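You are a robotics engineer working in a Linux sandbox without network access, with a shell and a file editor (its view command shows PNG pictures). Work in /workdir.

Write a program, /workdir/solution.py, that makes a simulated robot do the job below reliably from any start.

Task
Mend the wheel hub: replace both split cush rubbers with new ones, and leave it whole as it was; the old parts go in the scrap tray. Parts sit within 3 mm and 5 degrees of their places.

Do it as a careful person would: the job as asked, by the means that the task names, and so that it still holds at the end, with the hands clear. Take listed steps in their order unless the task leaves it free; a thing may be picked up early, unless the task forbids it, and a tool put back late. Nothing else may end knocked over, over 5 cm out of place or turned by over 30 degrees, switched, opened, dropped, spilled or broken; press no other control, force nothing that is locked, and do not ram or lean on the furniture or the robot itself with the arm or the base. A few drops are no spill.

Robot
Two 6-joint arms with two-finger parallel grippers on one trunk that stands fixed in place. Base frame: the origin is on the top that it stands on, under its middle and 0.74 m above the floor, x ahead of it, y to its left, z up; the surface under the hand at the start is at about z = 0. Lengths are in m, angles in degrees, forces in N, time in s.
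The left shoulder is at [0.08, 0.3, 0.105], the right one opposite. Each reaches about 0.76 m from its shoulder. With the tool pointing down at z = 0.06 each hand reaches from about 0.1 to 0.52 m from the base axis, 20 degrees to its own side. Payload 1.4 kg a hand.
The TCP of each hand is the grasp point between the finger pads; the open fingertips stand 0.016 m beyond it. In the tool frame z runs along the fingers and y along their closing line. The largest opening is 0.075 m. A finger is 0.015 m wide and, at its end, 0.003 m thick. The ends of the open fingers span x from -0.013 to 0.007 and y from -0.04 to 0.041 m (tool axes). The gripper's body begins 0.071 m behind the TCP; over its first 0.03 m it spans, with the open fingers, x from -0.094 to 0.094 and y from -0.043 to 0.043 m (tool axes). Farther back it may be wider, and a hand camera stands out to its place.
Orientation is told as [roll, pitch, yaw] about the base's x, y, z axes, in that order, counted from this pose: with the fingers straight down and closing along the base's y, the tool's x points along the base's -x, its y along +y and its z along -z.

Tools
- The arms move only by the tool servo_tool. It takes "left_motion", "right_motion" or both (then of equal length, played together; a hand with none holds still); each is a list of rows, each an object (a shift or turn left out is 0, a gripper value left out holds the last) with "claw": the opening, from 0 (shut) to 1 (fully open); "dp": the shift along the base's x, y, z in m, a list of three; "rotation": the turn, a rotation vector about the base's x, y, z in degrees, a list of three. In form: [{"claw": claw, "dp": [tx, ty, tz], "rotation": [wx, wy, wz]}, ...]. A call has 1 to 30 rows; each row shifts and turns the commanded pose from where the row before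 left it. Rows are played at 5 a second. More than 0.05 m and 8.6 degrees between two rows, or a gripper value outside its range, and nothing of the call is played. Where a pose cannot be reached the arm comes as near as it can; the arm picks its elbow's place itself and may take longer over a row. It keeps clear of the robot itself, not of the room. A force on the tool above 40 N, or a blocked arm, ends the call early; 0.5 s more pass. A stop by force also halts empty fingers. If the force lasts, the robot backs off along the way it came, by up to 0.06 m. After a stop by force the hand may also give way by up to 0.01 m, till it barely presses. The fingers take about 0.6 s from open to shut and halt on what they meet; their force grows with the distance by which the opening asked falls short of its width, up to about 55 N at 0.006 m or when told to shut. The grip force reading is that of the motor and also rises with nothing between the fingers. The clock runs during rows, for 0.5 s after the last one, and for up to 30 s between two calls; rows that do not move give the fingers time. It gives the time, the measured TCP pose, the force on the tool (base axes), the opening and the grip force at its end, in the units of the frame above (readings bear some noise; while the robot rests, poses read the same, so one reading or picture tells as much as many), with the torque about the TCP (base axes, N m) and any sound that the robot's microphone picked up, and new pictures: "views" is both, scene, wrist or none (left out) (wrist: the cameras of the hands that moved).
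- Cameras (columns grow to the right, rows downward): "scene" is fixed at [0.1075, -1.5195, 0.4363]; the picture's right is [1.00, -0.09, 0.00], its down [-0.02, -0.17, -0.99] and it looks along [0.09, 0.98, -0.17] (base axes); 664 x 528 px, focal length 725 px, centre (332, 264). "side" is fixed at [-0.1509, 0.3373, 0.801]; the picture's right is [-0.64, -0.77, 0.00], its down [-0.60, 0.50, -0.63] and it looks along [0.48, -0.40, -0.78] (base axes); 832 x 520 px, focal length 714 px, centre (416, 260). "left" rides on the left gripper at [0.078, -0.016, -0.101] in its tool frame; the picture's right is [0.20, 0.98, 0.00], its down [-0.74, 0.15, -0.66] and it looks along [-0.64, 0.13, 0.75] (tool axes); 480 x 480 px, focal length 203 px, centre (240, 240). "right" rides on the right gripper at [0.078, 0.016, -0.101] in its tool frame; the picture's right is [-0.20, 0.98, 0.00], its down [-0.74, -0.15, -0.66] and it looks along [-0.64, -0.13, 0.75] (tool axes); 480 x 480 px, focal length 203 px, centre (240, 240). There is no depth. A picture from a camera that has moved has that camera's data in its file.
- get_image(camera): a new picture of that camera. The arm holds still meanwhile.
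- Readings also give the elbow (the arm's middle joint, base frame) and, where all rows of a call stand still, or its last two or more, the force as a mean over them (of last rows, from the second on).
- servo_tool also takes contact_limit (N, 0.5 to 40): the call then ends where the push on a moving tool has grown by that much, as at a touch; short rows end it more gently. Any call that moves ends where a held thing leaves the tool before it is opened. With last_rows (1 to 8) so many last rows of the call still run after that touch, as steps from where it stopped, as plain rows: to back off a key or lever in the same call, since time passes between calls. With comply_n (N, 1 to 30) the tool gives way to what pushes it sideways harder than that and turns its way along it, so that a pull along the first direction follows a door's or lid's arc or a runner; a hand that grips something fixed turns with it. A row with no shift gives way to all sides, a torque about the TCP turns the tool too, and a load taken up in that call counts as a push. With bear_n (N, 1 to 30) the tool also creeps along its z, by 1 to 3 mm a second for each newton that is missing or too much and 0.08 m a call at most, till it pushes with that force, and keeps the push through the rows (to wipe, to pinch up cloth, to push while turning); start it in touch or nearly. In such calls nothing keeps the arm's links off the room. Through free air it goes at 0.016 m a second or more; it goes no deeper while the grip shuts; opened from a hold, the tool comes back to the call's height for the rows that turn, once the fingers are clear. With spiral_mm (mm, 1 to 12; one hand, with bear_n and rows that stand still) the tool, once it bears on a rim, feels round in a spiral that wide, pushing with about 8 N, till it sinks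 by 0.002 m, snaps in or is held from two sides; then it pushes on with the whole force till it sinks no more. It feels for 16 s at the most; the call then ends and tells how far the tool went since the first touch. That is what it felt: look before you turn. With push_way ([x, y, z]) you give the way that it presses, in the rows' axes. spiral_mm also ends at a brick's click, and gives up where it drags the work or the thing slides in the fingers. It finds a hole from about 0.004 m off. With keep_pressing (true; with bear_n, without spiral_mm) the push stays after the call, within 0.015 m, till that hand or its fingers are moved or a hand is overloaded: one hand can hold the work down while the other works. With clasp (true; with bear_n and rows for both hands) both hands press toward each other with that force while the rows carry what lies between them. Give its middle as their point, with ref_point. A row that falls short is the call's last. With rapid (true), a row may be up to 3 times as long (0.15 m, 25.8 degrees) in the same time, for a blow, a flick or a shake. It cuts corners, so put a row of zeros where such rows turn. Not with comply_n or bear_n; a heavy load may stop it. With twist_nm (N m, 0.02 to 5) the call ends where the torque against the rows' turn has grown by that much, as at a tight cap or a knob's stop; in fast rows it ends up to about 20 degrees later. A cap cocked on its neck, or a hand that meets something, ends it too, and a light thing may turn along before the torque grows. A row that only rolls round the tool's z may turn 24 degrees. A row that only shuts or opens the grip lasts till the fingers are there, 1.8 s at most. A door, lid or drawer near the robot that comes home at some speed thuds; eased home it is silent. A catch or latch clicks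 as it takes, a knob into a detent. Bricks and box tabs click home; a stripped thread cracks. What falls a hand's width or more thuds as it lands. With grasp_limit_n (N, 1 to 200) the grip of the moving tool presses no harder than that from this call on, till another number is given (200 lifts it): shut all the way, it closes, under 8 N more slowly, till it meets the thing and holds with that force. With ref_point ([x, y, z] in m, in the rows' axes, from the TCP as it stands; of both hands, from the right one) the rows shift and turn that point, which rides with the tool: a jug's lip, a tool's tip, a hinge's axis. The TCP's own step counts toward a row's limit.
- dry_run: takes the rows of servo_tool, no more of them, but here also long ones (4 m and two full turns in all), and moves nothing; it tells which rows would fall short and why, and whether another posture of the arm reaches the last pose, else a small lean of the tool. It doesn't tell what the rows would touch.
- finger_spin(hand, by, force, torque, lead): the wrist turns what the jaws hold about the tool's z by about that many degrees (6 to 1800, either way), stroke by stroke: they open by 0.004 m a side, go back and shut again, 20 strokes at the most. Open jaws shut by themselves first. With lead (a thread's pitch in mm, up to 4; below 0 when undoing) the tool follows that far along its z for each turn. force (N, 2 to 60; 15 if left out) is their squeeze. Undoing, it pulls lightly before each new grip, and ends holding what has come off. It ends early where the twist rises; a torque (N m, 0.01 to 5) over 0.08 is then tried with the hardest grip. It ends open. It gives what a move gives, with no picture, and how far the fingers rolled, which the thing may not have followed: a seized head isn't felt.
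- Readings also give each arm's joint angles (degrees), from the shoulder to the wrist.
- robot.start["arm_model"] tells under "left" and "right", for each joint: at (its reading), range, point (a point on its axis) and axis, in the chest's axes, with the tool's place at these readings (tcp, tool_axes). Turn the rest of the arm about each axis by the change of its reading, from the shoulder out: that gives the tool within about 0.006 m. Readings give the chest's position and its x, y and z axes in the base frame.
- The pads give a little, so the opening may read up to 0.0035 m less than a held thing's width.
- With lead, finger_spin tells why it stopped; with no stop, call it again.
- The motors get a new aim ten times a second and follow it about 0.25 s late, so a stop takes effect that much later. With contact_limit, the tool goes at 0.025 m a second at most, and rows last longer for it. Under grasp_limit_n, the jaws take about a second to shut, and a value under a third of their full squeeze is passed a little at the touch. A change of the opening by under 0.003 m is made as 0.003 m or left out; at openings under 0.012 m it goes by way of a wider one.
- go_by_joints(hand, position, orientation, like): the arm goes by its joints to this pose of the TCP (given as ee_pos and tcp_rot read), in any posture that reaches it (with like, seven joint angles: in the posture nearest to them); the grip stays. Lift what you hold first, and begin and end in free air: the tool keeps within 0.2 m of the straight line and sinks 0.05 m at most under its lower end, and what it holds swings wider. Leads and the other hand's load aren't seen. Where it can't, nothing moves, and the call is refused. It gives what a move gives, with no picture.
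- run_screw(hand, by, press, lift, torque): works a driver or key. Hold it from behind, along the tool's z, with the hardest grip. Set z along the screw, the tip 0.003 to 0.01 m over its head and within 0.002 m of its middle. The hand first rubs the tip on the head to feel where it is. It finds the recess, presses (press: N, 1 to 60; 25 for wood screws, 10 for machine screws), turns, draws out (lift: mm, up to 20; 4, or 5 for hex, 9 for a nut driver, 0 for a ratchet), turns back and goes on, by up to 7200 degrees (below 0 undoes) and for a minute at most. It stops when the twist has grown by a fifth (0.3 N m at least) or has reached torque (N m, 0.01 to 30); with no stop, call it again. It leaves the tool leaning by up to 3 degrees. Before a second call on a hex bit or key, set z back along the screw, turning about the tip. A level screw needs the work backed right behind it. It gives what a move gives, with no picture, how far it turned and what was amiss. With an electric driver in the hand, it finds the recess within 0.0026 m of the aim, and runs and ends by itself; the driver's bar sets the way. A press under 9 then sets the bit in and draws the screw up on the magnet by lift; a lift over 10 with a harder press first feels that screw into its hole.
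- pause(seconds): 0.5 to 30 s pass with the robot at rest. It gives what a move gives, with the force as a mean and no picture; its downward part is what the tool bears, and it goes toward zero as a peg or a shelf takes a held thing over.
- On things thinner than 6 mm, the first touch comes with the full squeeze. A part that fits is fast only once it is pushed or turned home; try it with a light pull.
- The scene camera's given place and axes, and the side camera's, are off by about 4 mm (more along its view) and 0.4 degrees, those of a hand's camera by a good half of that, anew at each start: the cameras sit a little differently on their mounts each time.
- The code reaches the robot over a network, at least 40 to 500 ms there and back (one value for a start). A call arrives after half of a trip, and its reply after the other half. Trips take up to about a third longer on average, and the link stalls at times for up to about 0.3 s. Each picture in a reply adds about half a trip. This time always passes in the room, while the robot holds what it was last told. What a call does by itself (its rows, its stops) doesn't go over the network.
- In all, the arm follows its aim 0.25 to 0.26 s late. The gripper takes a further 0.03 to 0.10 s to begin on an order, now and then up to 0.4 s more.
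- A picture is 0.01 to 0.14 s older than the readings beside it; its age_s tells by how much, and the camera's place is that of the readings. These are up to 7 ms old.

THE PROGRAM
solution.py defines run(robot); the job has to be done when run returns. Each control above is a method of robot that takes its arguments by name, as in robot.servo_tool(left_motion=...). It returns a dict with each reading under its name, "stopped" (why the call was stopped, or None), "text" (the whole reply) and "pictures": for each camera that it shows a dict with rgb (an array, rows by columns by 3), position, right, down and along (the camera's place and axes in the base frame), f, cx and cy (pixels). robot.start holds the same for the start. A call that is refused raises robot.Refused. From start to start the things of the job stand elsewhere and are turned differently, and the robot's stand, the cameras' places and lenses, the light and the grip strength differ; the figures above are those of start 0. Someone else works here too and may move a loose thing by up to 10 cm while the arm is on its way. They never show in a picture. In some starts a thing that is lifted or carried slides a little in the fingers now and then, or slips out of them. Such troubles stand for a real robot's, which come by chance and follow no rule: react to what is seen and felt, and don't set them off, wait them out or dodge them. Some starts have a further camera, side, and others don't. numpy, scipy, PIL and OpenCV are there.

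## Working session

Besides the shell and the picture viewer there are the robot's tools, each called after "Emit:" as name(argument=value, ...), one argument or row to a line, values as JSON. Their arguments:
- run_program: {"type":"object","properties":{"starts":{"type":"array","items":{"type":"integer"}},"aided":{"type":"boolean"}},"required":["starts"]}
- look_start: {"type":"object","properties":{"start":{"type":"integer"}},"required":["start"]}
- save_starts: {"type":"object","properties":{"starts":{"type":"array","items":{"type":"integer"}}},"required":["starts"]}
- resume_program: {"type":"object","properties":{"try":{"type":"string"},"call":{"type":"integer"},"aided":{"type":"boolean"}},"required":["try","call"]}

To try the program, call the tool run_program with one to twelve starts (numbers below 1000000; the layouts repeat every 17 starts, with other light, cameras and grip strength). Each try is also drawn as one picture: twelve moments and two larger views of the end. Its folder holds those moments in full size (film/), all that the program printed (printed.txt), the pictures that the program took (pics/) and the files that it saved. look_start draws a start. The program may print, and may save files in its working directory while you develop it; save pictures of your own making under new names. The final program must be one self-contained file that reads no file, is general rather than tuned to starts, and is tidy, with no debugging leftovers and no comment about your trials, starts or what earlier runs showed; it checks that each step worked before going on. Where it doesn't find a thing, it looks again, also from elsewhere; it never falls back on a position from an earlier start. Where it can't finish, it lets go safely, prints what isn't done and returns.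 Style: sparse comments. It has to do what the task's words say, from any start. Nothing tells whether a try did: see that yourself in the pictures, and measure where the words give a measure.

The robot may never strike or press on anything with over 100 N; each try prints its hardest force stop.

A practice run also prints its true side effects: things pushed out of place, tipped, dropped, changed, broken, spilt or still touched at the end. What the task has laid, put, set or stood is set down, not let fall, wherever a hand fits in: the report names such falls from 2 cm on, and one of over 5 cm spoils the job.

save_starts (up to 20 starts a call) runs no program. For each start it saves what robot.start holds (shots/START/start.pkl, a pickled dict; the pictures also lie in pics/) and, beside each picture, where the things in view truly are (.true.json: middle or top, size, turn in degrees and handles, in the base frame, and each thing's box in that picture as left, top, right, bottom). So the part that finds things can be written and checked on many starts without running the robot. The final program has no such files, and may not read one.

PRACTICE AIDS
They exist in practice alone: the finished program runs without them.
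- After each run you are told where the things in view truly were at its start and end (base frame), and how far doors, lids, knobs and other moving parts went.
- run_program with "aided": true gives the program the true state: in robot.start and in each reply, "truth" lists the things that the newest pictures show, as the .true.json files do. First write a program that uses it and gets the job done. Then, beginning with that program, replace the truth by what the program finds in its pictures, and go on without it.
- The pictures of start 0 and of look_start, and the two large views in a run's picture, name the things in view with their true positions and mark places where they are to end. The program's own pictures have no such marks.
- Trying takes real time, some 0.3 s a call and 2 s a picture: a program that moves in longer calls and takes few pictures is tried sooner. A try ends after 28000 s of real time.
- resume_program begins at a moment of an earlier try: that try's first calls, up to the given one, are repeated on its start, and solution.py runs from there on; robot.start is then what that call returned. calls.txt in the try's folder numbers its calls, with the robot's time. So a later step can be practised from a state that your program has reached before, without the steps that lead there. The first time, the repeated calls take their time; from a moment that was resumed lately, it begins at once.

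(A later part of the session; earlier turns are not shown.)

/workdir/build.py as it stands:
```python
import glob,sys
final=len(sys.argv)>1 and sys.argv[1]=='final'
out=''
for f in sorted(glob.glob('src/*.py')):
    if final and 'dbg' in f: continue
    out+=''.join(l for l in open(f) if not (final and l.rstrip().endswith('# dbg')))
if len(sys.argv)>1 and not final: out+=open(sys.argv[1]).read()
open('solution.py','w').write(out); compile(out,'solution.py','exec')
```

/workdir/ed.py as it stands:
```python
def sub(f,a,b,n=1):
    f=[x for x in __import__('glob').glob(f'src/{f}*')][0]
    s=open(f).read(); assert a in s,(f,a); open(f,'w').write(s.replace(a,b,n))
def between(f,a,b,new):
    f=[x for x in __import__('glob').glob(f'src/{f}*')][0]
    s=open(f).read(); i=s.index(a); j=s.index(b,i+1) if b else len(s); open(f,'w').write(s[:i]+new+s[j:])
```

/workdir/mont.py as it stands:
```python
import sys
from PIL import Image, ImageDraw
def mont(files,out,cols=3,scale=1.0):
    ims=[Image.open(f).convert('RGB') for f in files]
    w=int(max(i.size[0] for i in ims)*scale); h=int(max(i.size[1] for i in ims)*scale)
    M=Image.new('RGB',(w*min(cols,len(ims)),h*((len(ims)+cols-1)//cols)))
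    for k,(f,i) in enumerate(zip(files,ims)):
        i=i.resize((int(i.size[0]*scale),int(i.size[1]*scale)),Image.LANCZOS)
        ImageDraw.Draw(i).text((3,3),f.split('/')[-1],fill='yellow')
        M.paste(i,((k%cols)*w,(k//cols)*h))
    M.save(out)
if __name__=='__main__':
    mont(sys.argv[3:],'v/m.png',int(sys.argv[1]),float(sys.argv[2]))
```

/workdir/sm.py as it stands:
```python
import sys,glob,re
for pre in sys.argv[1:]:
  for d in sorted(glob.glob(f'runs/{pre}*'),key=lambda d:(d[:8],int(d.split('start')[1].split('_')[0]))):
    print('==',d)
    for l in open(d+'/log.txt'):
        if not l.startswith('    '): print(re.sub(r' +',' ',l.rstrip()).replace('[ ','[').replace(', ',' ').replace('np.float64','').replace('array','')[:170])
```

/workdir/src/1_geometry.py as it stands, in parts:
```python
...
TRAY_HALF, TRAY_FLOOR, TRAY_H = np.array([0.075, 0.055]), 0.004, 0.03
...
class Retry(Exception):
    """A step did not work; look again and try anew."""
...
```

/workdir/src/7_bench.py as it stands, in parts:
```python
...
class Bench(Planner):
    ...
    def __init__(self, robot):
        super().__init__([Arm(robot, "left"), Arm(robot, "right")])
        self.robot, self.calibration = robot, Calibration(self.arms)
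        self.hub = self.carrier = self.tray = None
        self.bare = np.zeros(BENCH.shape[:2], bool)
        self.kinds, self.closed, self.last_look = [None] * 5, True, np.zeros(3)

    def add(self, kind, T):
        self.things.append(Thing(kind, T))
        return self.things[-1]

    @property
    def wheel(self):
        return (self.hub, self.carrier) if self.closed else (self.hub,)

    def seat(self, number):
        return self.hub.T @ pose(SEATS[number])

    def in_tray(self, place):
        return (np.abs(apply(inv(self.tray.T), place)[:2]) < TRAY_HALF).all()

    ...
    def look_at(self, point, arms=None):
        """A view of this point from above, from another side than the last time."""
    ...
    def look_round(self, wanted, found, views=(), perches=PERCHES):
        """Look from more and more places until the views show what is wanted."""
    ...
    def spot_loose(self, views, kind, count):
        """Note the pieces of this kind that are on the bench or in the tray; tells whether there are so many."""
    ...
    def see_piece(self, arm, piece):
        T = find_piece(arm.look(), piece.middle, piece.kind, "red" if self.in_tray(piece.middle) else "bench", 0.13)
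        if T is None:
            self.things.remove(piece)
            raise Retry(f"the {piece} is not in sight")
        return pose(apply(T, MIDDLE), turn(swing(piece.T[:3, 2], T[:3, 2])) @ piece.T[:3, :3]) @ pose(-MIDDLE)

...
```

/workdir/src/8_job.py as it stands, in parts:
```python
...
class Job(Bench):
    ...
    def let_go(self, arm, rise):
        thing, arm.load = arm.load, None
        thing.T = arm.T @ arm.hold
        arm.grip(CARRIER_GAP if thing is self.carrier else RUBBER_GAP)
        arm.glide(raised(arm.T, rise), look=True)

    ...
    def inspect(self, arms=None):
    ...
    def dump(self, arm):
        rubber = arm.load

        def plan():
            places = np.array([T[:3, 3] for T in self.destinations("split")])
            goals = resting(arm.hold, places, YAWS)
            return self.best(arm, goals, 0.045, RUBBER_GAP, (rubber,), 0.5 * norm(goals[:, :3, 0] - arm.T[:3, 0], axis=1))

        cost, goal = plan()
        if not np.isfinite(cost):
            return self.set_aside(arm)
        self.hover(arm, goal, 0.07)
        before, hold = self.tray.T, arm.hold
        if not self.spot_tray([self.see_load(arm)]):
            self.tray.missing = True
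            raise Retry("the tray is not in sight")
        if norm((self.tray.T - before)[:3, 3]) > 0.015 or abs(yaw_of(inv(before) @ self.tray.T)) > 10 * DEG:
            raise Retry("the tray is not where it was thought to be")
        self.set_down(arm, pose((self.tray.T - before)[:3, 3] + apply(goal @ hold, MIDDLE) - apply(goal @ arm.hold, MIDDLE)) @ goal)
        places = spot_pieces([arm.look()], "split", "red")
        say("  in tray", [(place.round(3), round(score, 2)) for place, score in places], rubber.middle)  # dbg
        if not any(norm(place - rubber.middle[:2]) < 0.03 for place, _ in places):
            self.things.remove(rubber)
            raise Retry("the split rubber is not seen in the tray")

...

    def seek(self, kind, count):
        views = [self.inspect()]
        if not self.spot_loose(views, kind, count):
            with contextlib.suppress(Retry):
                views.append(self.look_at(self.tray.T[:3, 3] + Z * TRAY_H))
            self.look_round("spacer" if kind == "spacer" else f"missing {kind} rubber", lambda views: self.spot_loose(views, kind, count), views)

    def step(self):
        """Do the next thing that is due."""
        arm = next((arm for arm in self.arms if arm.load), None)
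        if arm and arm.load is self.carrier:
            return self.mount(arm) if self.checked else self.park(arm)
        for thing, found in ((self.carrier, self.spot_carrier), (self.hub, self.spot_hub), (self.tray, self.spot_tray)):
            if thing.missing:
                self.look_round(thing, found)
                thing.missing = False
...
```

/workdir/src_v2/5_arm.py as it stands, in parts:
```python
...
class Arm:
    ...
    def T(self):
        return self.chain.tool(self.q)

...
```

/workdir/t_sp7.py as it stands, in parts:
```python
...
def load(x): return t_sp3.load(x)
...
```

Emit:
run_program(
  starts=[87],
  aided=true,
)

```text
start 87: the program ran to its end; ended at 379 s after 131 calls; force stops 0; side effects: none; picture: runs/031_start87/film.png
truly, at the start (base frame, m): cush rubber middle [0.423, -0.063, 0.014], turned 127.0 degrees; cush rubber middle [0.203, -0.166, 0.014], turned 132.0 degrees; cush rubber middle [0.324, -0.094, 0.062], turned -90.0 degrees; sprocket carrier middle [0.31, -0.05, 0.082], turned -90.0 degrees; axle spacer middle [0.31, -0.05, 0.112], turned -90.0 degrees; split cush rubber middle [0.273, -0.077, 0.062], turned -90.0 degrees; scrap tray top [0.351, 0.139, 0.004], turned -40.0 degrees; cork friction plate middle [0.415, -0.45, 0.016], turned -12.0 degrees; scrap tray middle [0.351, 0.139, 0.015], turned -40.0 degrees; cork friction plate middle [0.255, -0.45, 0.016], turned -64.0 degrees; ribbed board middle [0.415, -0.53, 0.007], turned -90.0 degrees; wheel hub middle [0.31, -0.05, 0.033], turned -90.0 degrees; ribbed board middle [0.255, -0.53, 0.007], turned -90.0 degrees; wheel hub leaflet middle [0.583, -0.027, 0.133], turned -89.0 degrees; cork friction plate middle [0.415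, -0.61, 0.016], turned -38.0 degrees; cork friction plate middle [0.255, -0.61, 0.016], turned -90.0 degrees
truly, at the end (base frame, m): cush rubber middle [0.356, -0.05, 0.062], turned -90.0 degrees; cush rubber middle [0.325, -0.007, 0.062], turned -174.0 degrees; cush rubber middle [0.273, -0.023, 0.062], turned -90.0 degrees; cush rubber middle [0.273, -0.077, 0.062], turned 51.0 degrees; cush rubber middle [0.324, -0.094, 0.062], turned -90.0 degrees; sprocket carrier middle [0.31, -0.05, 0.082], turned -90.0 degrees; axle spacer middle [0.31, -0.05, 0.112], turned -90.0 degrees; split cush rubber middle [0.371, 0.121, 0.018], turned -90.0 degrees; split cush rubber middle [0.32, 0.166, 0.018], turned -70.0 degrees; scrap tray top [0.351, 0.139, 0.004], turned -40.0 degrees; cork friction plate middle [0.255, -0.45, 0.016], turned -64.0 degrees; ribbed board middle [0.255, -0.53, 0.007], turned -90.0 degrees; cork friction plate middle [0.415, -0.45, 0.016], turned -12.0 degrees; cork friction plate middle [0.255, -0.61, 0.016], turned -90.0 degrees; scrap tray middle [0.351, 0.139, 0.015], turned -40.0 degrees; ribbed board middle [0.415, -0.53, 0.007], turned -90.0 degrees
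```

```bash
cd /workdir; python3 sm.py 030_start93 | grep -v 'push\|pull \|line\|entry' | cut -c1-140 | head -80
```

```text
== runs/030_start93
 wall 0.701000000000001 [-35.1473 -25.1241 104.9017 66.9993 91.0245 -0.4841]
 take carrier left [0.64 3.39] [32. -8. 113. 66. 91. -6.]
 lift [-2.1 0.7 -8.4]
 park [170. 12. -56.] rot [-0. -0. -39.4] 0.63
 down 0.9 [0.4 -5.6 13.8]
 pockets ['good' 'split' 'good' 'split' 'good'] [None None None None None]
 grasp split rubber left 0.91 lean 0 [18. -7. 120. 60. 91. -3.]
 in tray [(([0.194 0.54 ]) (0.77))] [0.1925 0.539 0.0195]
 grasp split rubber left 1.2 lean 0 [44. -10. 121. 60. 91. 3.]
 in tray [(([0.246 0.512]) (0.8)) (([0.194 0.536]) (0.69))] [0.2427 0.5145 0.0187]
 grasp good rubber left 0.01 lean 0 [-6. 6. 118. 48. 91. 13.]
 insert 3 0.0 0
 seat error 0.8
 grasp good rubber left 0.05 lean 0 [-136. -18. 139. 51. 92. 33.]
 note 80 stopped in row 3 (left hand): the arm was blocked; the commanded pose is now the measured one None
 note 81 stopped in row 2 (left hand): the arm was blocked; the commanded pose is now the measured one None
 note 82 stopped in row 1 (left hand): the arm was blocked; the commanded pose is now the measured one None
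 note 83 stopped in row 6 (left hand): the held thing left the tool; the commanded pose is now the measured one None
 SLIDE 83 cush rubber [-4.3 17.1 59.5] tilt 0 0 w 0.0
 note 84 stopped in row 6 (left hand): the held thing left the tool; the commanded pose is now the measured one None
 SLIDE 84 cush rubber [-4. 17.2 59.8] tilt 0 0 w 0.0
! 84 dropped
 note 85 stopped in row 2 (left hand): the arm was blocked; the commanded pose is now the measured one None
 pockets ['good' 'empty' 'good' 'good' 'good'] ['good' None 'good' 'good' 'good']
 pockets ['good' 'empty' 'good' 'good' 'good'] ['good' 'empty' 'good' 'good' 'good']
 grasp good rubber left 0.06 lean 0 [-131. -18. 139. 51. 92. 38.]
 note 121 stopped in row 3 (left hand): the arm was blocked; the commanded pose is now the measured one None
 note 122 stopped in row 2 (left hand): the arm was blocked; the commanded pose is now the measured one None
 note 123 stopped in row 1 (left hand): the arm was blocked; the commanded pose is now the measured one None
 insert 1 0.0 0
 seat error 0.6
 pockets ['good' 'good' 'good' 'good' 'good'] ['good' 'good' 'good' 'good' 'good']
 seat errors [0.2 0.5 0.7 0.7 0.3]
 take carrier left [0.0 2.83] [75. 16. 99. 56. 91. -1.]
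 lift [0. 0.5 -8.3]
 mount 0 13.6 [1.1 1. -5. ]
 carrier [0.5 1. 90.9] rot [-0. 0.2 0.4]
 spacer 0.88
```

```bash
cd /workdir; grep -n '\[7[3-9]\]\|\[8[0-9]\]\|\[11[6-9]\]\|\[12[0-6]\]' runs/030_start93/log.txt | cut -c1-210; sed -n '/\[75\]/,/\[85\]/p' runs/030_start93/log.txt | grep -v '^    \[' | cut -c1-200
```

```text
260:    [73] t 223.7 left [0.2165, 0.1524, 0.0845] [0.6, -8.3, -41.9] F [1.6, -3.3, 21.8] w 0.024 60.7  
264:    [74] t 225.5 left [0.2174, 0.1518, 0.0859] [0.6, -8.4, -41.8] F [-1.9, 1.3, 4.5] w 0.0243 60.0  
266:    [75] t 227.1 left [0.2177, 0.1522, 0.0856] [0.7, -8.3, -41.7] F [-2.5, -0.2, 1.6] w 0.0421 0.1  
267:    [76] t 228.9 left [0.2174, 0.1513, 0.1143] [0.6, -8.4, -41.1] F [0.4, -0.7, -0.8] w 0.0421 0.0  
275:    [77] t 236.3 left [0.044, 0.4842, 0.135] [-2.1, -8.3, 127.1] F [0.6, -1.6, -1.7] w 0.0421 0.1  
276:    [78] t 238.9 left [-0.0552, 0.4388, 0.1292] [-2.9, -8.2, 169.7] F [-0.9, 1.8, 1.7] w 0.0421 0.0  
278:    [79] t 241.5 left [-0.0435, 0.4503, 0.0624] [-2.8, -7.4, 168.9] F [-1.9, 0.1, 0.2] w 0.0421 0.0  
281:    [80] t 244.6 left [-0.0458, 0.4515, 0.0417] [-3.4, -7.9, 169.2] F [-0.3, -0.5, -0.5] w 0.0421 0.0 stopped in row 3 (left hand): the arm was blocked; the commanded pose is now the measured one 
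284:    [81] t 246.6 left [-0.0457, 0.4514, 0.0417] [-3.3, -7.8, 169.2] F [0.0, -0.3, 0.1] w 0.0243 60.1 stopped in row 2 (left hand): the arm was blocked; the commanded pose is now the measured one 
287:    [82] t 248.2 left [-0.0457, 0.4514, 0.0417] [-3.3, -7.8, 169.2] F [-0.3, 0.1, -0.1] w 0.0243 59.7 stopped in row 1 (left hand): the arm was blocked; the commanded pose is now the measured one 
291:    [83] t 250.7 left [-0.0449, 0.4516, 0.0987] [-3.4, -7.9, 169.2] F [1.4, -1.1, -2.3] w 0.0 46.2 stopped in row 6 (left hand): the held thing left the tool; the commanded pose is now the measured one 
295:    [84] t 252.8 left [-0.0452, 0.4518, 0.099] [-3.4, -7.9, 169.3] F [-0.4, 0.5, 0.2] w 0.0 45.8 stopped in row 6 (left hand): the held thing left the tool; the commanded pose is now the measured one 
299:    [85] t 255.1 left [-0.0449, 0.4518, 0.099] [-3.5, -8.0, 169.2] F [-0.9, -0.4, 0.6] w 0.0416 0.1 stopped in row 2 (left hand): the arm was blocked; the commanded pose is now the measured one 
301:    [86] t 257.3 left [-0.0448, 0.4528, 0.1492] [-3.5, -8.0, 169.2] F [1.3, -0.9, -1.7] w 0.0416 0.0  
304:    [87] t 264.7 left [0.2378, 0.3867, 0.1618] [-2.0, -16.1, -6.7] F [1.7, 0.7, 1.2] w 0.0748 0.2  
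305:    [88] t 269.0 left [0.26, 0.1865, 0.1715] [9.3, -20.9, -103.3] F [2.6, -0.8, 2.3] w 0.0748 0.1  
310:    [89] t 273.2 left [0.2568, 0.1846, 0.1738] [1.0, -28.2, -31.7] F [-0.2, -0.2, -0.6] w 0.0748 0.0  
378:    [116] t 383.6 left [0.2497, 0.4367, 0.222] [1.0, -32.9, 34.9] F [-0.3, -0.9, 0.0] w 0.0748 0.0  
380:    [117] t 387.2 right [0.0476, -0.4533, 0.1795] [0.3, -6.0, -95.2] F [0.3, -0.2, 0.2] w 0.0751 0.1  
388:    [118] t 391.1 right [0.2221, -0.4139, 0.2101] [-0.1, -24.6, -35.0] F [-0.2, -0.1, -1.1] w 0.0751 0.1  
390:    [119] t 397.1 left [-0.0406, 0.4487, 0.1269] [-3.3, -8.0, 168.8] F [-0.4, 0.8, 2.0] w 0.0416 0.1  
392:    [120] t 399.7 left [-0.0443, 0.4512, 0.0611] [-2.8, -7.2, 169.1] F [0.2, 0.4, 2.2] w 0.0416 0.0  
395:    [121] t 402.8 left [-0.0476, 0.4516, 0.0417] [-3.2, -7.7, 169.3] F [1.3, -0.6, 0.4] w 0.0416 0.1 stopped in row 3 (left hand): the arm was blocked; the commanded pose is now the measured one 
398:    [122] t 405.4 left [-0.0472, 0.4518, 0.0417] [-3.2, -7.7, 169.1] F [-0.5, 0.1, -0.6] w 0.024 56.2 stopped in row 2 (left hand): the arm was blocked; the commanded pose is now the measured one 
400:    [123] t 407.1 left [-0.0472, 0.4518, 0.0417] [-3.2, -7.7, 169.1] F [0.8, -0.6, 0.2] w 0.024 56.4 stopped in row 1 (left hand): the arm was blocked; the commanded pose is now the measured one 
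404:    [124] t 409.6 left [-0.0465, 0.4521, 0.101] [-3.2, -7.8, 169.1] F [0.6, 0.4, -0.2] w 0.024 56.0  
411:    [125] t 417.1 left [0.2777, 0.2691, 0.1444] [1.0, -8.2, -8.8] F [4.0, -0.3, 1.5] w 0.024 55.5  
413:    [126] t 418.9 left [0.2724, 0.2348, 0.132] [1.3, -7.8, -20.9] F [0.3, -0.4, 1.3] w 0.024 55.6  
      glide off [-0.4 -1.2 -1.4] [-0.1 -0.1  0.6]
      hub [259.1 202.   62. ] rot [-0.  -0.1 -0.7] 0.99
      offsets left [-0.   0.2  0.   7.9 -1.6  1.1] [0.  0.  0.9] [ 0.6 -0.4] was [259.1 202.   62. ] rot [-0.  -0.1 -0.7] now [259.1 202.   62.1] rot [-0.  -0.1 -0.7]
      seat [(0.8, 0.93), (0.8, 0.93), (9.1, 0.34)]
  seat error 0.8
  grasp good rubber left 0.05 lean 0 [-136.  -18.  139.   51.   92.   33.]
      route [0.04 0.  ] [0. 0.] 1.05
      rubber [ 13.  435.8  17.7] rot [ 0.2 -0.  -0. ] 1 [0.91]
      glide off [ 2.3 -1.1  0.6] [-0.5 -0.1 -0.3]
      rubber [ 13.2 436.   16.7] rot [ 0.2  0.  -0. ] 71 [0.86]
   note 80 stopped in row 3 (left hand): the arm was blocked; the commanded pose is now the measured one None
      glide off [0.2 0.2 0.6] [ 0.2  0.2 -0.1]
   note 81 stopped in row 2 (left hand): the arm was blocked; the commanded pose is now the measured one None
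      TRUTH cush ru [0.008, 0.42, 0.014] -29.0 0
   note 82 stopped in row 1 (left hand): the arm was blocked; the commanded pose is now the measured one None
      held 0.94 [-1.2 -0.6 -0.3]
      hold [-1.3  1.  34.4] rot [179.3 -15.8  -0.1] world [ 12.  435.4   2.4] rot [0.2 0.  0. ]
   note 83 stopped in row 6 (left hand): the held thing left the tool; the commanded pose is now the measured one None
   SLIDE 83 cush rubber [-4.3 17.1 59.5] tilt 0 0 w 0.0
      TRUTH cush ru [0.006, 0.42, 0.014] -26.0 0
   note 84 stopped in row 6 (left hand): the held thing left the tool; the commanded pose is now the measured one None
   SLIDE 84 cush rubber [-4.  17.2 59.8] tilt 0 0 w 0.0
! 84 dropped
```

```bash
cd /workdir; d=runs/030_start93; ls $d/film; grep -n "" $d/calls.txt | sed -n '78,90p' | cut -c1-200; python3 - <<'E'
import pickle
R,K=pickle.load(open('runs/030_start93/log.pkl','rb'))
for i in (80,81,82,85): print(R[i+1][1]['text'][:700].replace('\n',' | ')); print()
E
python3 mont.py 3 0.5 $d/o078_left.jpg $d/o079_left.jpg $d/o082_left.jpg
```

```text
00_0s.png
01_30s.png
02_63s.png
03_83s.png
04_108s.png
05_136s.png
06_178s.png
07_226s.png
08_287s.png
09_338s.png
10_429s.png
11_501s.png
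78:78 238.9 s servo_tool
79:79 241.5 s servo_tool
80:80 244.6 s servo_tool
81:81 246.6 s servo_tool
82:82 248.2 s servo_tool
83:83 250.7 s servo_tool
84:84 252.8 s pause
85:85 255.1 s servo_tool
86:86 257.3 s servo_tool
87:87 264.7 s servo_tool
88:88 269.0 s servo_tool
89:89 273.2 s servo_tool
90:90 278.0 s servo_tool
time: 244.6 | left_ee_pos: [-0.0458, 0.4515, 0.0417] | left_tcp_rot: [-3.4, -7.9, 169.2] | left_force: [-0.3, -0.5, -0.5] | left_wrist_torque: [0.02, -0.03, 0.0] | left_gripper_width: 0.0421 | left_grasp_force: 0.0 | left_joint angles: [-131.3, -17.2, 0.0, 137.5, 51.4, 92.2, 37.6] | left_elbow: [0.0977, 0.256, 0.357] | right_ee_pos: [0.2226, -0.4146, 0.2094] | right_tcp_rot: [0.0, -24.7, -35.4] | right_force: [-0.2, -0.7, -0.2] | right_wrist_torque: [-0.02, -0.02, 0.02] | right_gripper_width: 0.0751 | right_grasp_force: 0.0 | right_joint angles: [-35.1, -25.1, 0.0, 105.0, 75.4, 90.2, 0.3] | right_elbow: [-0.015, -0.247, 0.344] | left joints allow a turn about the tool's z of: [170.0, -80.0] | chest position: [-0.0001, -0.0001,

time: 246.6 | left_ee_pos: [-0.0457, 0.4514, 0.0417] | left_tcp_rot: [-3.3, -7.8, 169.2] | left_force: [0.0, -0.3, 0.1] | left_mean force: [-0.22, 0.08, 0.34] | left_wrist_torque: [0.01, -0.01, 0.01] | left_gripper_width: 0.0243 | left_grasp_force: 60.1 | left_joint angles: [-131.3, -17.2, 0.0, 137.5, 51.5, 92.1, 37.5] | left_elbow: [0.0977, 0.256, 0.357] | right_ee_pos: [0.2226, -0.4146, 0.2094] | right_tcp_rot: [0.0, -24.7, -35.4] | right_force: [-0.8, -0.4, -0.4] | right_mean force: [0.0, -0.17, -0.07] | right_wrist_torque: [0.0, 0.01, -0.02] | right_gripper_width: 0.0751 | right_grasp_force: 0.0 | right_joint angles: [-35.1, -25.1, 0.0, 105.0, 75.4, 90.2, 0.3] | right_elbow: [-0.015, -0.247, 0.344] | left joints allow a turn

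time: 248.2 | left_ee_pos: [-0.0457, 0.4514, 0.0417] | left_tcp_rot: [-3.3, -7.8, 169.2] | left_force: [-0.3, 0.1, -0.1] | left_mean force: [-0.41, 0.01, 0.21] | left_wrist_torque: [-0.01, 0.0, -0.02] | left_gripper_width: 0.0243 | left_grasp_force: 59.7 | left_joint angles: [-131.3, -17.2, 0.0, 137.5, 51.5, 92.1, 37.5] | left_elbow: [0.0977, 0.256, 0.357] | right_ee_pos: [0.2226, -0.4146, 0.2094] | right_tcp_rot: [0.0, -24.7, -35.4] | right_force: [0.8, 0.2, 0.7] | right_mean force: [-0.05, -0.26, 0.01] | right_wrist_torque: [0.0, 0.02, 0.02] | right_gripper_width: 0.0751 | right_grasp_force: 0.0 | right_joint angles: [-35.1, -25.1, 0.0, 105.0, 75.4, 90.2, 0.3] | right_elbow: [-0.015, -0.247, 0.344] | left joints allow a turn a

time: 255.1 | left_ee_pos: [-0.0449, 0.4518, 0.099] | left_tcp_rot: [-3.5, -8.0, 169.2] | left_force: [-0.9, -0.4, 0.6] | left_mean force: [-0.24, -0.02, 0.31] | left_wrist_torque: [0.01, -0.03, -0.05] | left_gripper_width: 0.0416 | left_grasp_force: 0.1 | left_joint angles: [-131.0, -19.8, 0.0, 126.0, 65.4, 92.2, 37.8] | left_elbow: [0.1061, 0.2481, 0.353] | right_ee_pos: [0.2226, -0.4146, 0.2094] | right_tcp_rot: [0.0, -24.7, -35.4] | right_force: [0.1, 0.2, 0.5] | right_mean force: [-0.12, 0.01, 0.3] | right_wrist_torque: [-0.02, 0.0, 0.01] | right_gripper_width: 0.0751 | right_grasp_force: 0.0 | right_joint angles: [-35.1, -25.1, 0.0, 105.0, 75.4, 90.2, 0.3] | right_elbow: [-0.015, -0.247, 0.344] | left joints allow a turn a
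```

View /workdir/v/m.png

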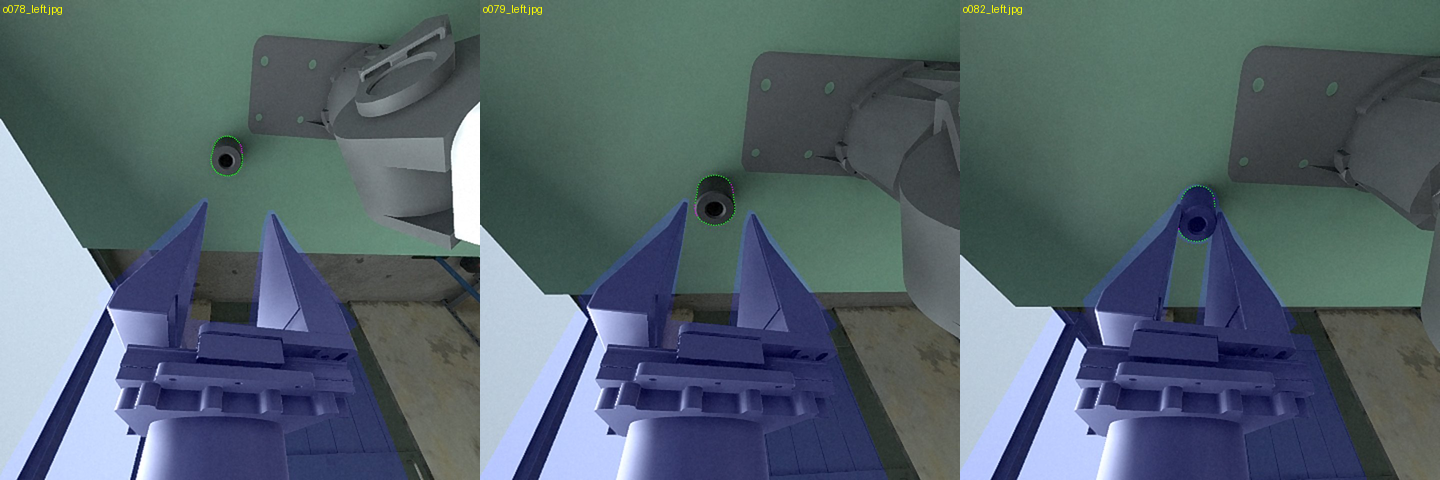

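```bash
cd /workdir; python3 - <<'E'
import pickle
R,K=pickle.load(open('runs/030_start93/log.pkl','rb'))
for i in (79,80,81,85,86): 
    t=R[i+1][1]['text']; print(i,t[t.index('left joints allow'):][:900].replace('\n',' | ')); print()
E
grep -l "blocked" runs/0[2-3]*/log.txt; grep -c "blocked" $(grep -l "blocked" runs/0[2-3]*/log.txt)
```

```text
79 left joints allow a turn about the tool's z of: [170.0, -80.0] | chest position: [-0.0001, -0.0001, 0.1051] | chest axes: [[1.0, 0.0, 0.0], [0.0, 1.0, 0.0], [0.0, 0.0, 1.0]]

80 left joints allow a turn about the tool's z of: [170.0, -80.0] | chest position: [-0.0001, -0.0001, 0.1051] | chest axes: [[1.0, 0.0, 0.0], [0.0, 1.0, 0.0], [0.0, 0.0, 1.0]] | stops so far: 1 | stopped in row 3 (left hand): the arm was blocked; the commanded pose is now the measured one

81 left joints allow a turn about the tool's z of: [170.0, -80.0] | chest position: [-0.0001, -0.0001, 0.1051] | chest axes: [[1.0, 0.0, 0.0], [0.0, 1.0, 0.0], [0.0, 0.0, 1.0]] | stops so far: 2 | stopped in row 2 (left hand): the arm was blocked; the commanded pose is now the measured one

85 left joints allow a turn about the tool's z of: [170.0, -80.0] | chest position: [-0.0001, -0.0001, 0.1051] | chest axes: [[1.0, 0.0, 0.0], [0.0, 1.0, 0.0], [0.0, 0.0, 1.0]] | stops so far: 4 | stopped in row 2 (left hand): the arm was blocked; the commanded pose is now the measured one

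86 left joints allow a turn about the tool's z of: [170.0, -80.0] | chest position: [-0.0001, -0.0001, 0.1051] | chest axes: [[1.0, 0.0, 0.0], [0.0, 1.0, 0.0], [0.0, 0.0, 1.0]] | stops so far: 4

runs/020_start25/log.txt
runs/022_start48/log.txt
runs/024_start42/log.txt
runs/030_start93/log.txt
runs/020_start25/log.txt:4
runs/022_start48/log.txt:14
runs/024_start42/log.txt:8
runs/030_start93/log.txt:14
```

```bash
cd /workdir; grep -h "^    \[.*blocked" runs/020_start25/log.txt runs/022_start48/log.txt runs/024_start42/log.txt | cut -c1-150;  python3 - <<'E'
import pickle,re
for d in ('020_start25','022_start48','024_start42','030_start93'):
    R,K=pickle.load(open(f'runs/{d}/log.pkl','rb'))
    for i,(n,r) in enumerate(R):
        q=r.get(n+'_joint angles')
        if q and (abs(q[0])>100 or 'blocked' in (r.get('stopped') or '')): print(d,i-1,n,q,'BLOCKED' if 'blocked' in (r.get('stopped') or '') else '')
E
```

```text
    [99] t 268.6 left [-0.0455, 0.4544, 0.0387] [-2.0, -7.9, 158.5] F [-1.0, 0.6, -0.9] w 0.0418 0.0 stopped in row 3 (left hand): the arm was blocked
    [100] t 270.3 left [-0.0456, 0.4541, 0.0387] [-2.0, -7.8, 158.6] F [-0.8, 0.5, -0.4] w 0.0232 59.7 stopped in row 2 (left hand): the arm was block
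    [79] t 225.6 left [0.0691, 0.1624, 0.2125] [-9.3, -19.4, -52.2] F [0.9, 1.4, -1.1] w 0.0419 0.1 stopped in row 20 (left hand): the arm was blocked
    [80] t 226.9 left [0.0686, 0.1616, 0.2127] [-9.3, -19.4, -52.1] F [4.0, 1.7, -1.4] w 0.0419 0.1 stopped in row 2 (left hand): the arm was blocked 
    [81] t 228.2 left [0.0685, 0.1615, 0.2126] [-9.4, -19.4, -52.0] F [4.4, 0.8, -0.1] w 0.0419 0.0 stopped in row 2 (left hand): the arm was blocked 
    [82] t 229.5 left [0.0685, 0.161, 0.2117] [-9.5, -19.2, -51.7] F [5.6, 0.6, -0.5] w 0.0419 0.0 stopped in row 2 (left hand): the arm was blocked (
    [83] t 230.8 left [0.0684, 0.1609, 0.2117] [-9.6, -19.2, -51.4] F [5.9, 0.3, -0.4] w 0.0419 0.1 stopped in row 2 (left hand): the arm was blocked 
    [84] t 232.0 left [0.0684, 0.1611, 0.2107] [-9.5, -19.1, -51.4] F [3.3, 1.6, -0.9] w 0.0419 0.0 stopped in row 2 (left hand): the arm was blocked 
    [85] t 233.3 left [0.0682, 0.1607, 0.2107] [-9.6, -19.1, -51.2] F [4.9, 0.6, 0.6] w 0.0419 0.0 stopped in row 2 (left hand): the arm was blocked (
    [108] t 288.9 left [-0.048, 0.453, 0.0387] [-2.3, -8.1, 159.6] F [-1.1, 0.4, 0.3] w 0.042 0.1 stopped in row 3 (left hand): the arm was blocked; t
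    [109] t 290.7 left [-0.0478, 0.4529, 0.0387] [-2.2, -8.1, 159.5] F [0.8, -0.4, 0.2] w 0.0238 59.8 stopped in row 2 (left hand): the arm was blocke
    [110] t 292.1 left [-0.0479, 0.4529, 0.0387] [-2.2, -8.1, 159.5] F [0.7, 0.8, 0.3] w 0.0238 60.5 stopped in row 1 (left hand): the arm was blocked
    [111] t 293.8 left [-0.0479, 0.4529, 0.0387] [-2.2, -8.1, 159.5] F [0.2, 0.0, 0.9] w 0.0238 60.1 stopped in row 1 (left hand): the arm was blocked
020_start25 96 left [-101.7, -17.3, 0.0, 116.4, 72.9, 91.6, 21.7] 
020_start25 97 left [-132.8, -19.6, 0.0, 119.1, 72.3, 91.9, 26.0] 
020_start25 98 left [-129.4, -16.2, 0.0, 132.7, 55.7, 92.1, 28.9] 
020_start25 99 left [-129.0, -15.0, 0.0, 136.7, 50.5, 92.1, 29.2] BLOCKED
020_start25 100 left [-129.1, -15.0, 0.0, 136.6, 50.6, 92.1, 29.2] BLOCKED
020_start25 101 left [-129.0, -17.7, 0.0, 124.4, 65.3, 92.1, 29.2] 
022_start48 21 right [139.1, -0.4, 0.0, 112.1, 62.0, 88.8, 2.6] 
022_start48 22 right [138.3, -0.3, 0.0, 116.7, 58.4, 89.1, 2.2] 
022_start48 23 right [138.2, -0.2, 0.0, 117.3, 57.7, 89.1, 2.0] 
022_start48 24 right [138.2, -0.1, 0.0, 117.6, 57.5, 88.9, 1.9] 
022_start48 25 right [138.3, -0.1, 0.0, 117.5, 57.6, 88.9, 1.9] 
022_start48 26 right [138.4, -0.2, 0.0, 117.4, 58.5, 89.4, 2.3] 
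022_start48 27 right [138.4, -1.7, 0.0, 105.1, 72.3, 89.4, 2.3] 
022_start48 79 left [78.7, -34.8, 0.0, 107.8, 85.5, 90.1, 24.9] BLOCKED
022_start48 80 left [78.9, -34.6, 0.0, 107.7, 85.5, 90.2, 25.2] BLOCKED
022_start48 81 left [78.9, -34.6, 0.0, 107.7, 85.5, 90.2, 25.3] BLOCKED
022_start48 82 left [78.9, -34.6, 0.0, 107.9, 85.4, 90.1, 25.6] BLOCKED
022_start48 83 left [78.9, -34.7, 0.0, 108.0, 85.3, 90.1, 25.8] BLOCKED
022_start48 84 left [78.8, -34.7, 0.0, 108.2, 85.2, 90.1, 25.8] BLOCKED
022_start48 85 left [78.9, -34.7, 0.0, 108.3, 85.1, 90.1, 26.0] BLOCKED
024_start42 104 left [-117.7, -19.8, 0.0, 118.5, 73.0, 92.2, 27.8] 
024_start42 105 left [-137.0, -21.4, 0.0, 120.2, 72.8, 92.4, 32.2] 
024_start42 106 left [-130.3, -17.9, 0.0, 118.0, 72.4, 92.2, 29.2] 
024_start42 107 left [-129.3, -16.9, 0.0, 132.7, 56.0, 92.0, 29.3] 
024_start42 108 left [-130.1, -15.3, 0.0, 136.9, 50.3, 92.0, 29.2] BLOCKED
024_start42 109 left [-130.0, -15.3, 0.0, 136.9, 50.4, 92.0, 29.2] BLOCKED
024_start42 110 left [-130.0, -15.3, 0.0, 136.9, 50.4, 92.0, 29.2] BLOCKED
024_start42 111 left [-130.0, -15.3, 0.0, 136.9, 50.4, 92.0, 29.2] BLOCKED
030_start93 78 left [-135.4, -20.2, 0.0, 119.3, 72.5, 92.3, 34.0] 
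030_start93 79 left [-130.8, -18.4, 0.0, 133.4, 57.4, 92.4, 37.8] 
030_start93 80 left [-131.3, -17.2, 0.0, 137.5, 51.4, 92.2, 37.6] BLOCKED
030_start93 81 left [-131.3, -17.2, 0.0, 137.5, 51.5, 92.1, 37.5] BLOCKED
030_start93 82 left [-131.3, -17.2, 0.0, 137.5, 51.5, 92.1, 37.5] BLOCKED
030_start93 83 left [-131.1, -19.7, 0.0, 125.9, 65.5, 92.2, 37.7] 
030_start93 84 left [-131.1, -19.7, 0.0, 125.9, 65.5, 92.2, 37.7] 
030_start93 85 left [-131.0, -19.8, 0.0, 126.0, 65.4, 92.2, 37.8] BLOCKED
030_start93 86 left [-130.8, -19.1, 0.0, 114.1, 76.5, 92.2, 38.0] 
030_start93 119 left [-130.5, -20.8, 0.0, 120.3, 72.2, 92.4, 37.9] 
030_start93 120 left [-131.0, -17.9, 0.0, 133.4, 57.1, 92.2, 37.8] 
030_start93 121 left [-131.6, -16.7, 0.0, 137.2, 51.5, 92.2, 37.3] BLOCKED
030_start93 122 left [-131.5, -16.7, 0.0, 137.2, 51.5, 92.2, 37.3] BLOCKED
030_start93 123 left [-131.5, -16.7, 0.0, 137.2, 51.5, 92.2, 37.3] BLOCKED
030_start93 124 left [-131.3, -19.2, 0.0, 125.1, 66.0, 92.2, 37.5] 
```

```bash
cd /workdir; python3 - <<'E'
from ed import *
sub('7','''        self.kinds, self.closed, self.last_look = [None] * 5, True, np.zeros(3)
''','''        self.kinds, self.closed = [None] * 5, True
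        self.last_look, self.lost_at = np.zeros(3), None
''')
sub('7','''    @property
    def wheel(self):''','''    def lose(self, piece):
        self.things.remove(piece)
        self.lost_at = piece.middle

    @property
    def wheel(self):''')
sub('7','''            self.things.remove(piece)
            raise Retry(f"the {piece} is not in sight")''','''            self.lose(piece)
            raise Retry(f"the {piece} is not in sight")''')
sub('8','''            self.things.remove(rubber)
            raise Retry("the split''','''            self.lose(rubber)
            raise Retry("the split''')
between('8','    def seek(','    def step(','''    def seek(self, kind, count):
        def found(views):
            return self.spot_loose(views, kind, count)

        views = [self.inspect()]
        for place in (self.lost_at, self.tray.T[:3, 3]):
            if place is not None and not found(views):
                with contextlib.suppress(Retry):
                    views.append(self.look_at(np.r_[place[:2], TRAY_H]))
        if not found(views):
            self.look_round("spacer" if kind == "spacer" else f"missing {kind} rubber", found, views)

''')
sub('8','''        thing, arm.load = arm.load, None
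        self.checked = self.closed and self.checked
''','''        thing, arm.load, self.lost_at = arm.load, None, arm.T[:3, 3]
        self.checked = self.closed and self.checked
''')
E
python3 build.py
```

```text
(no output)
```

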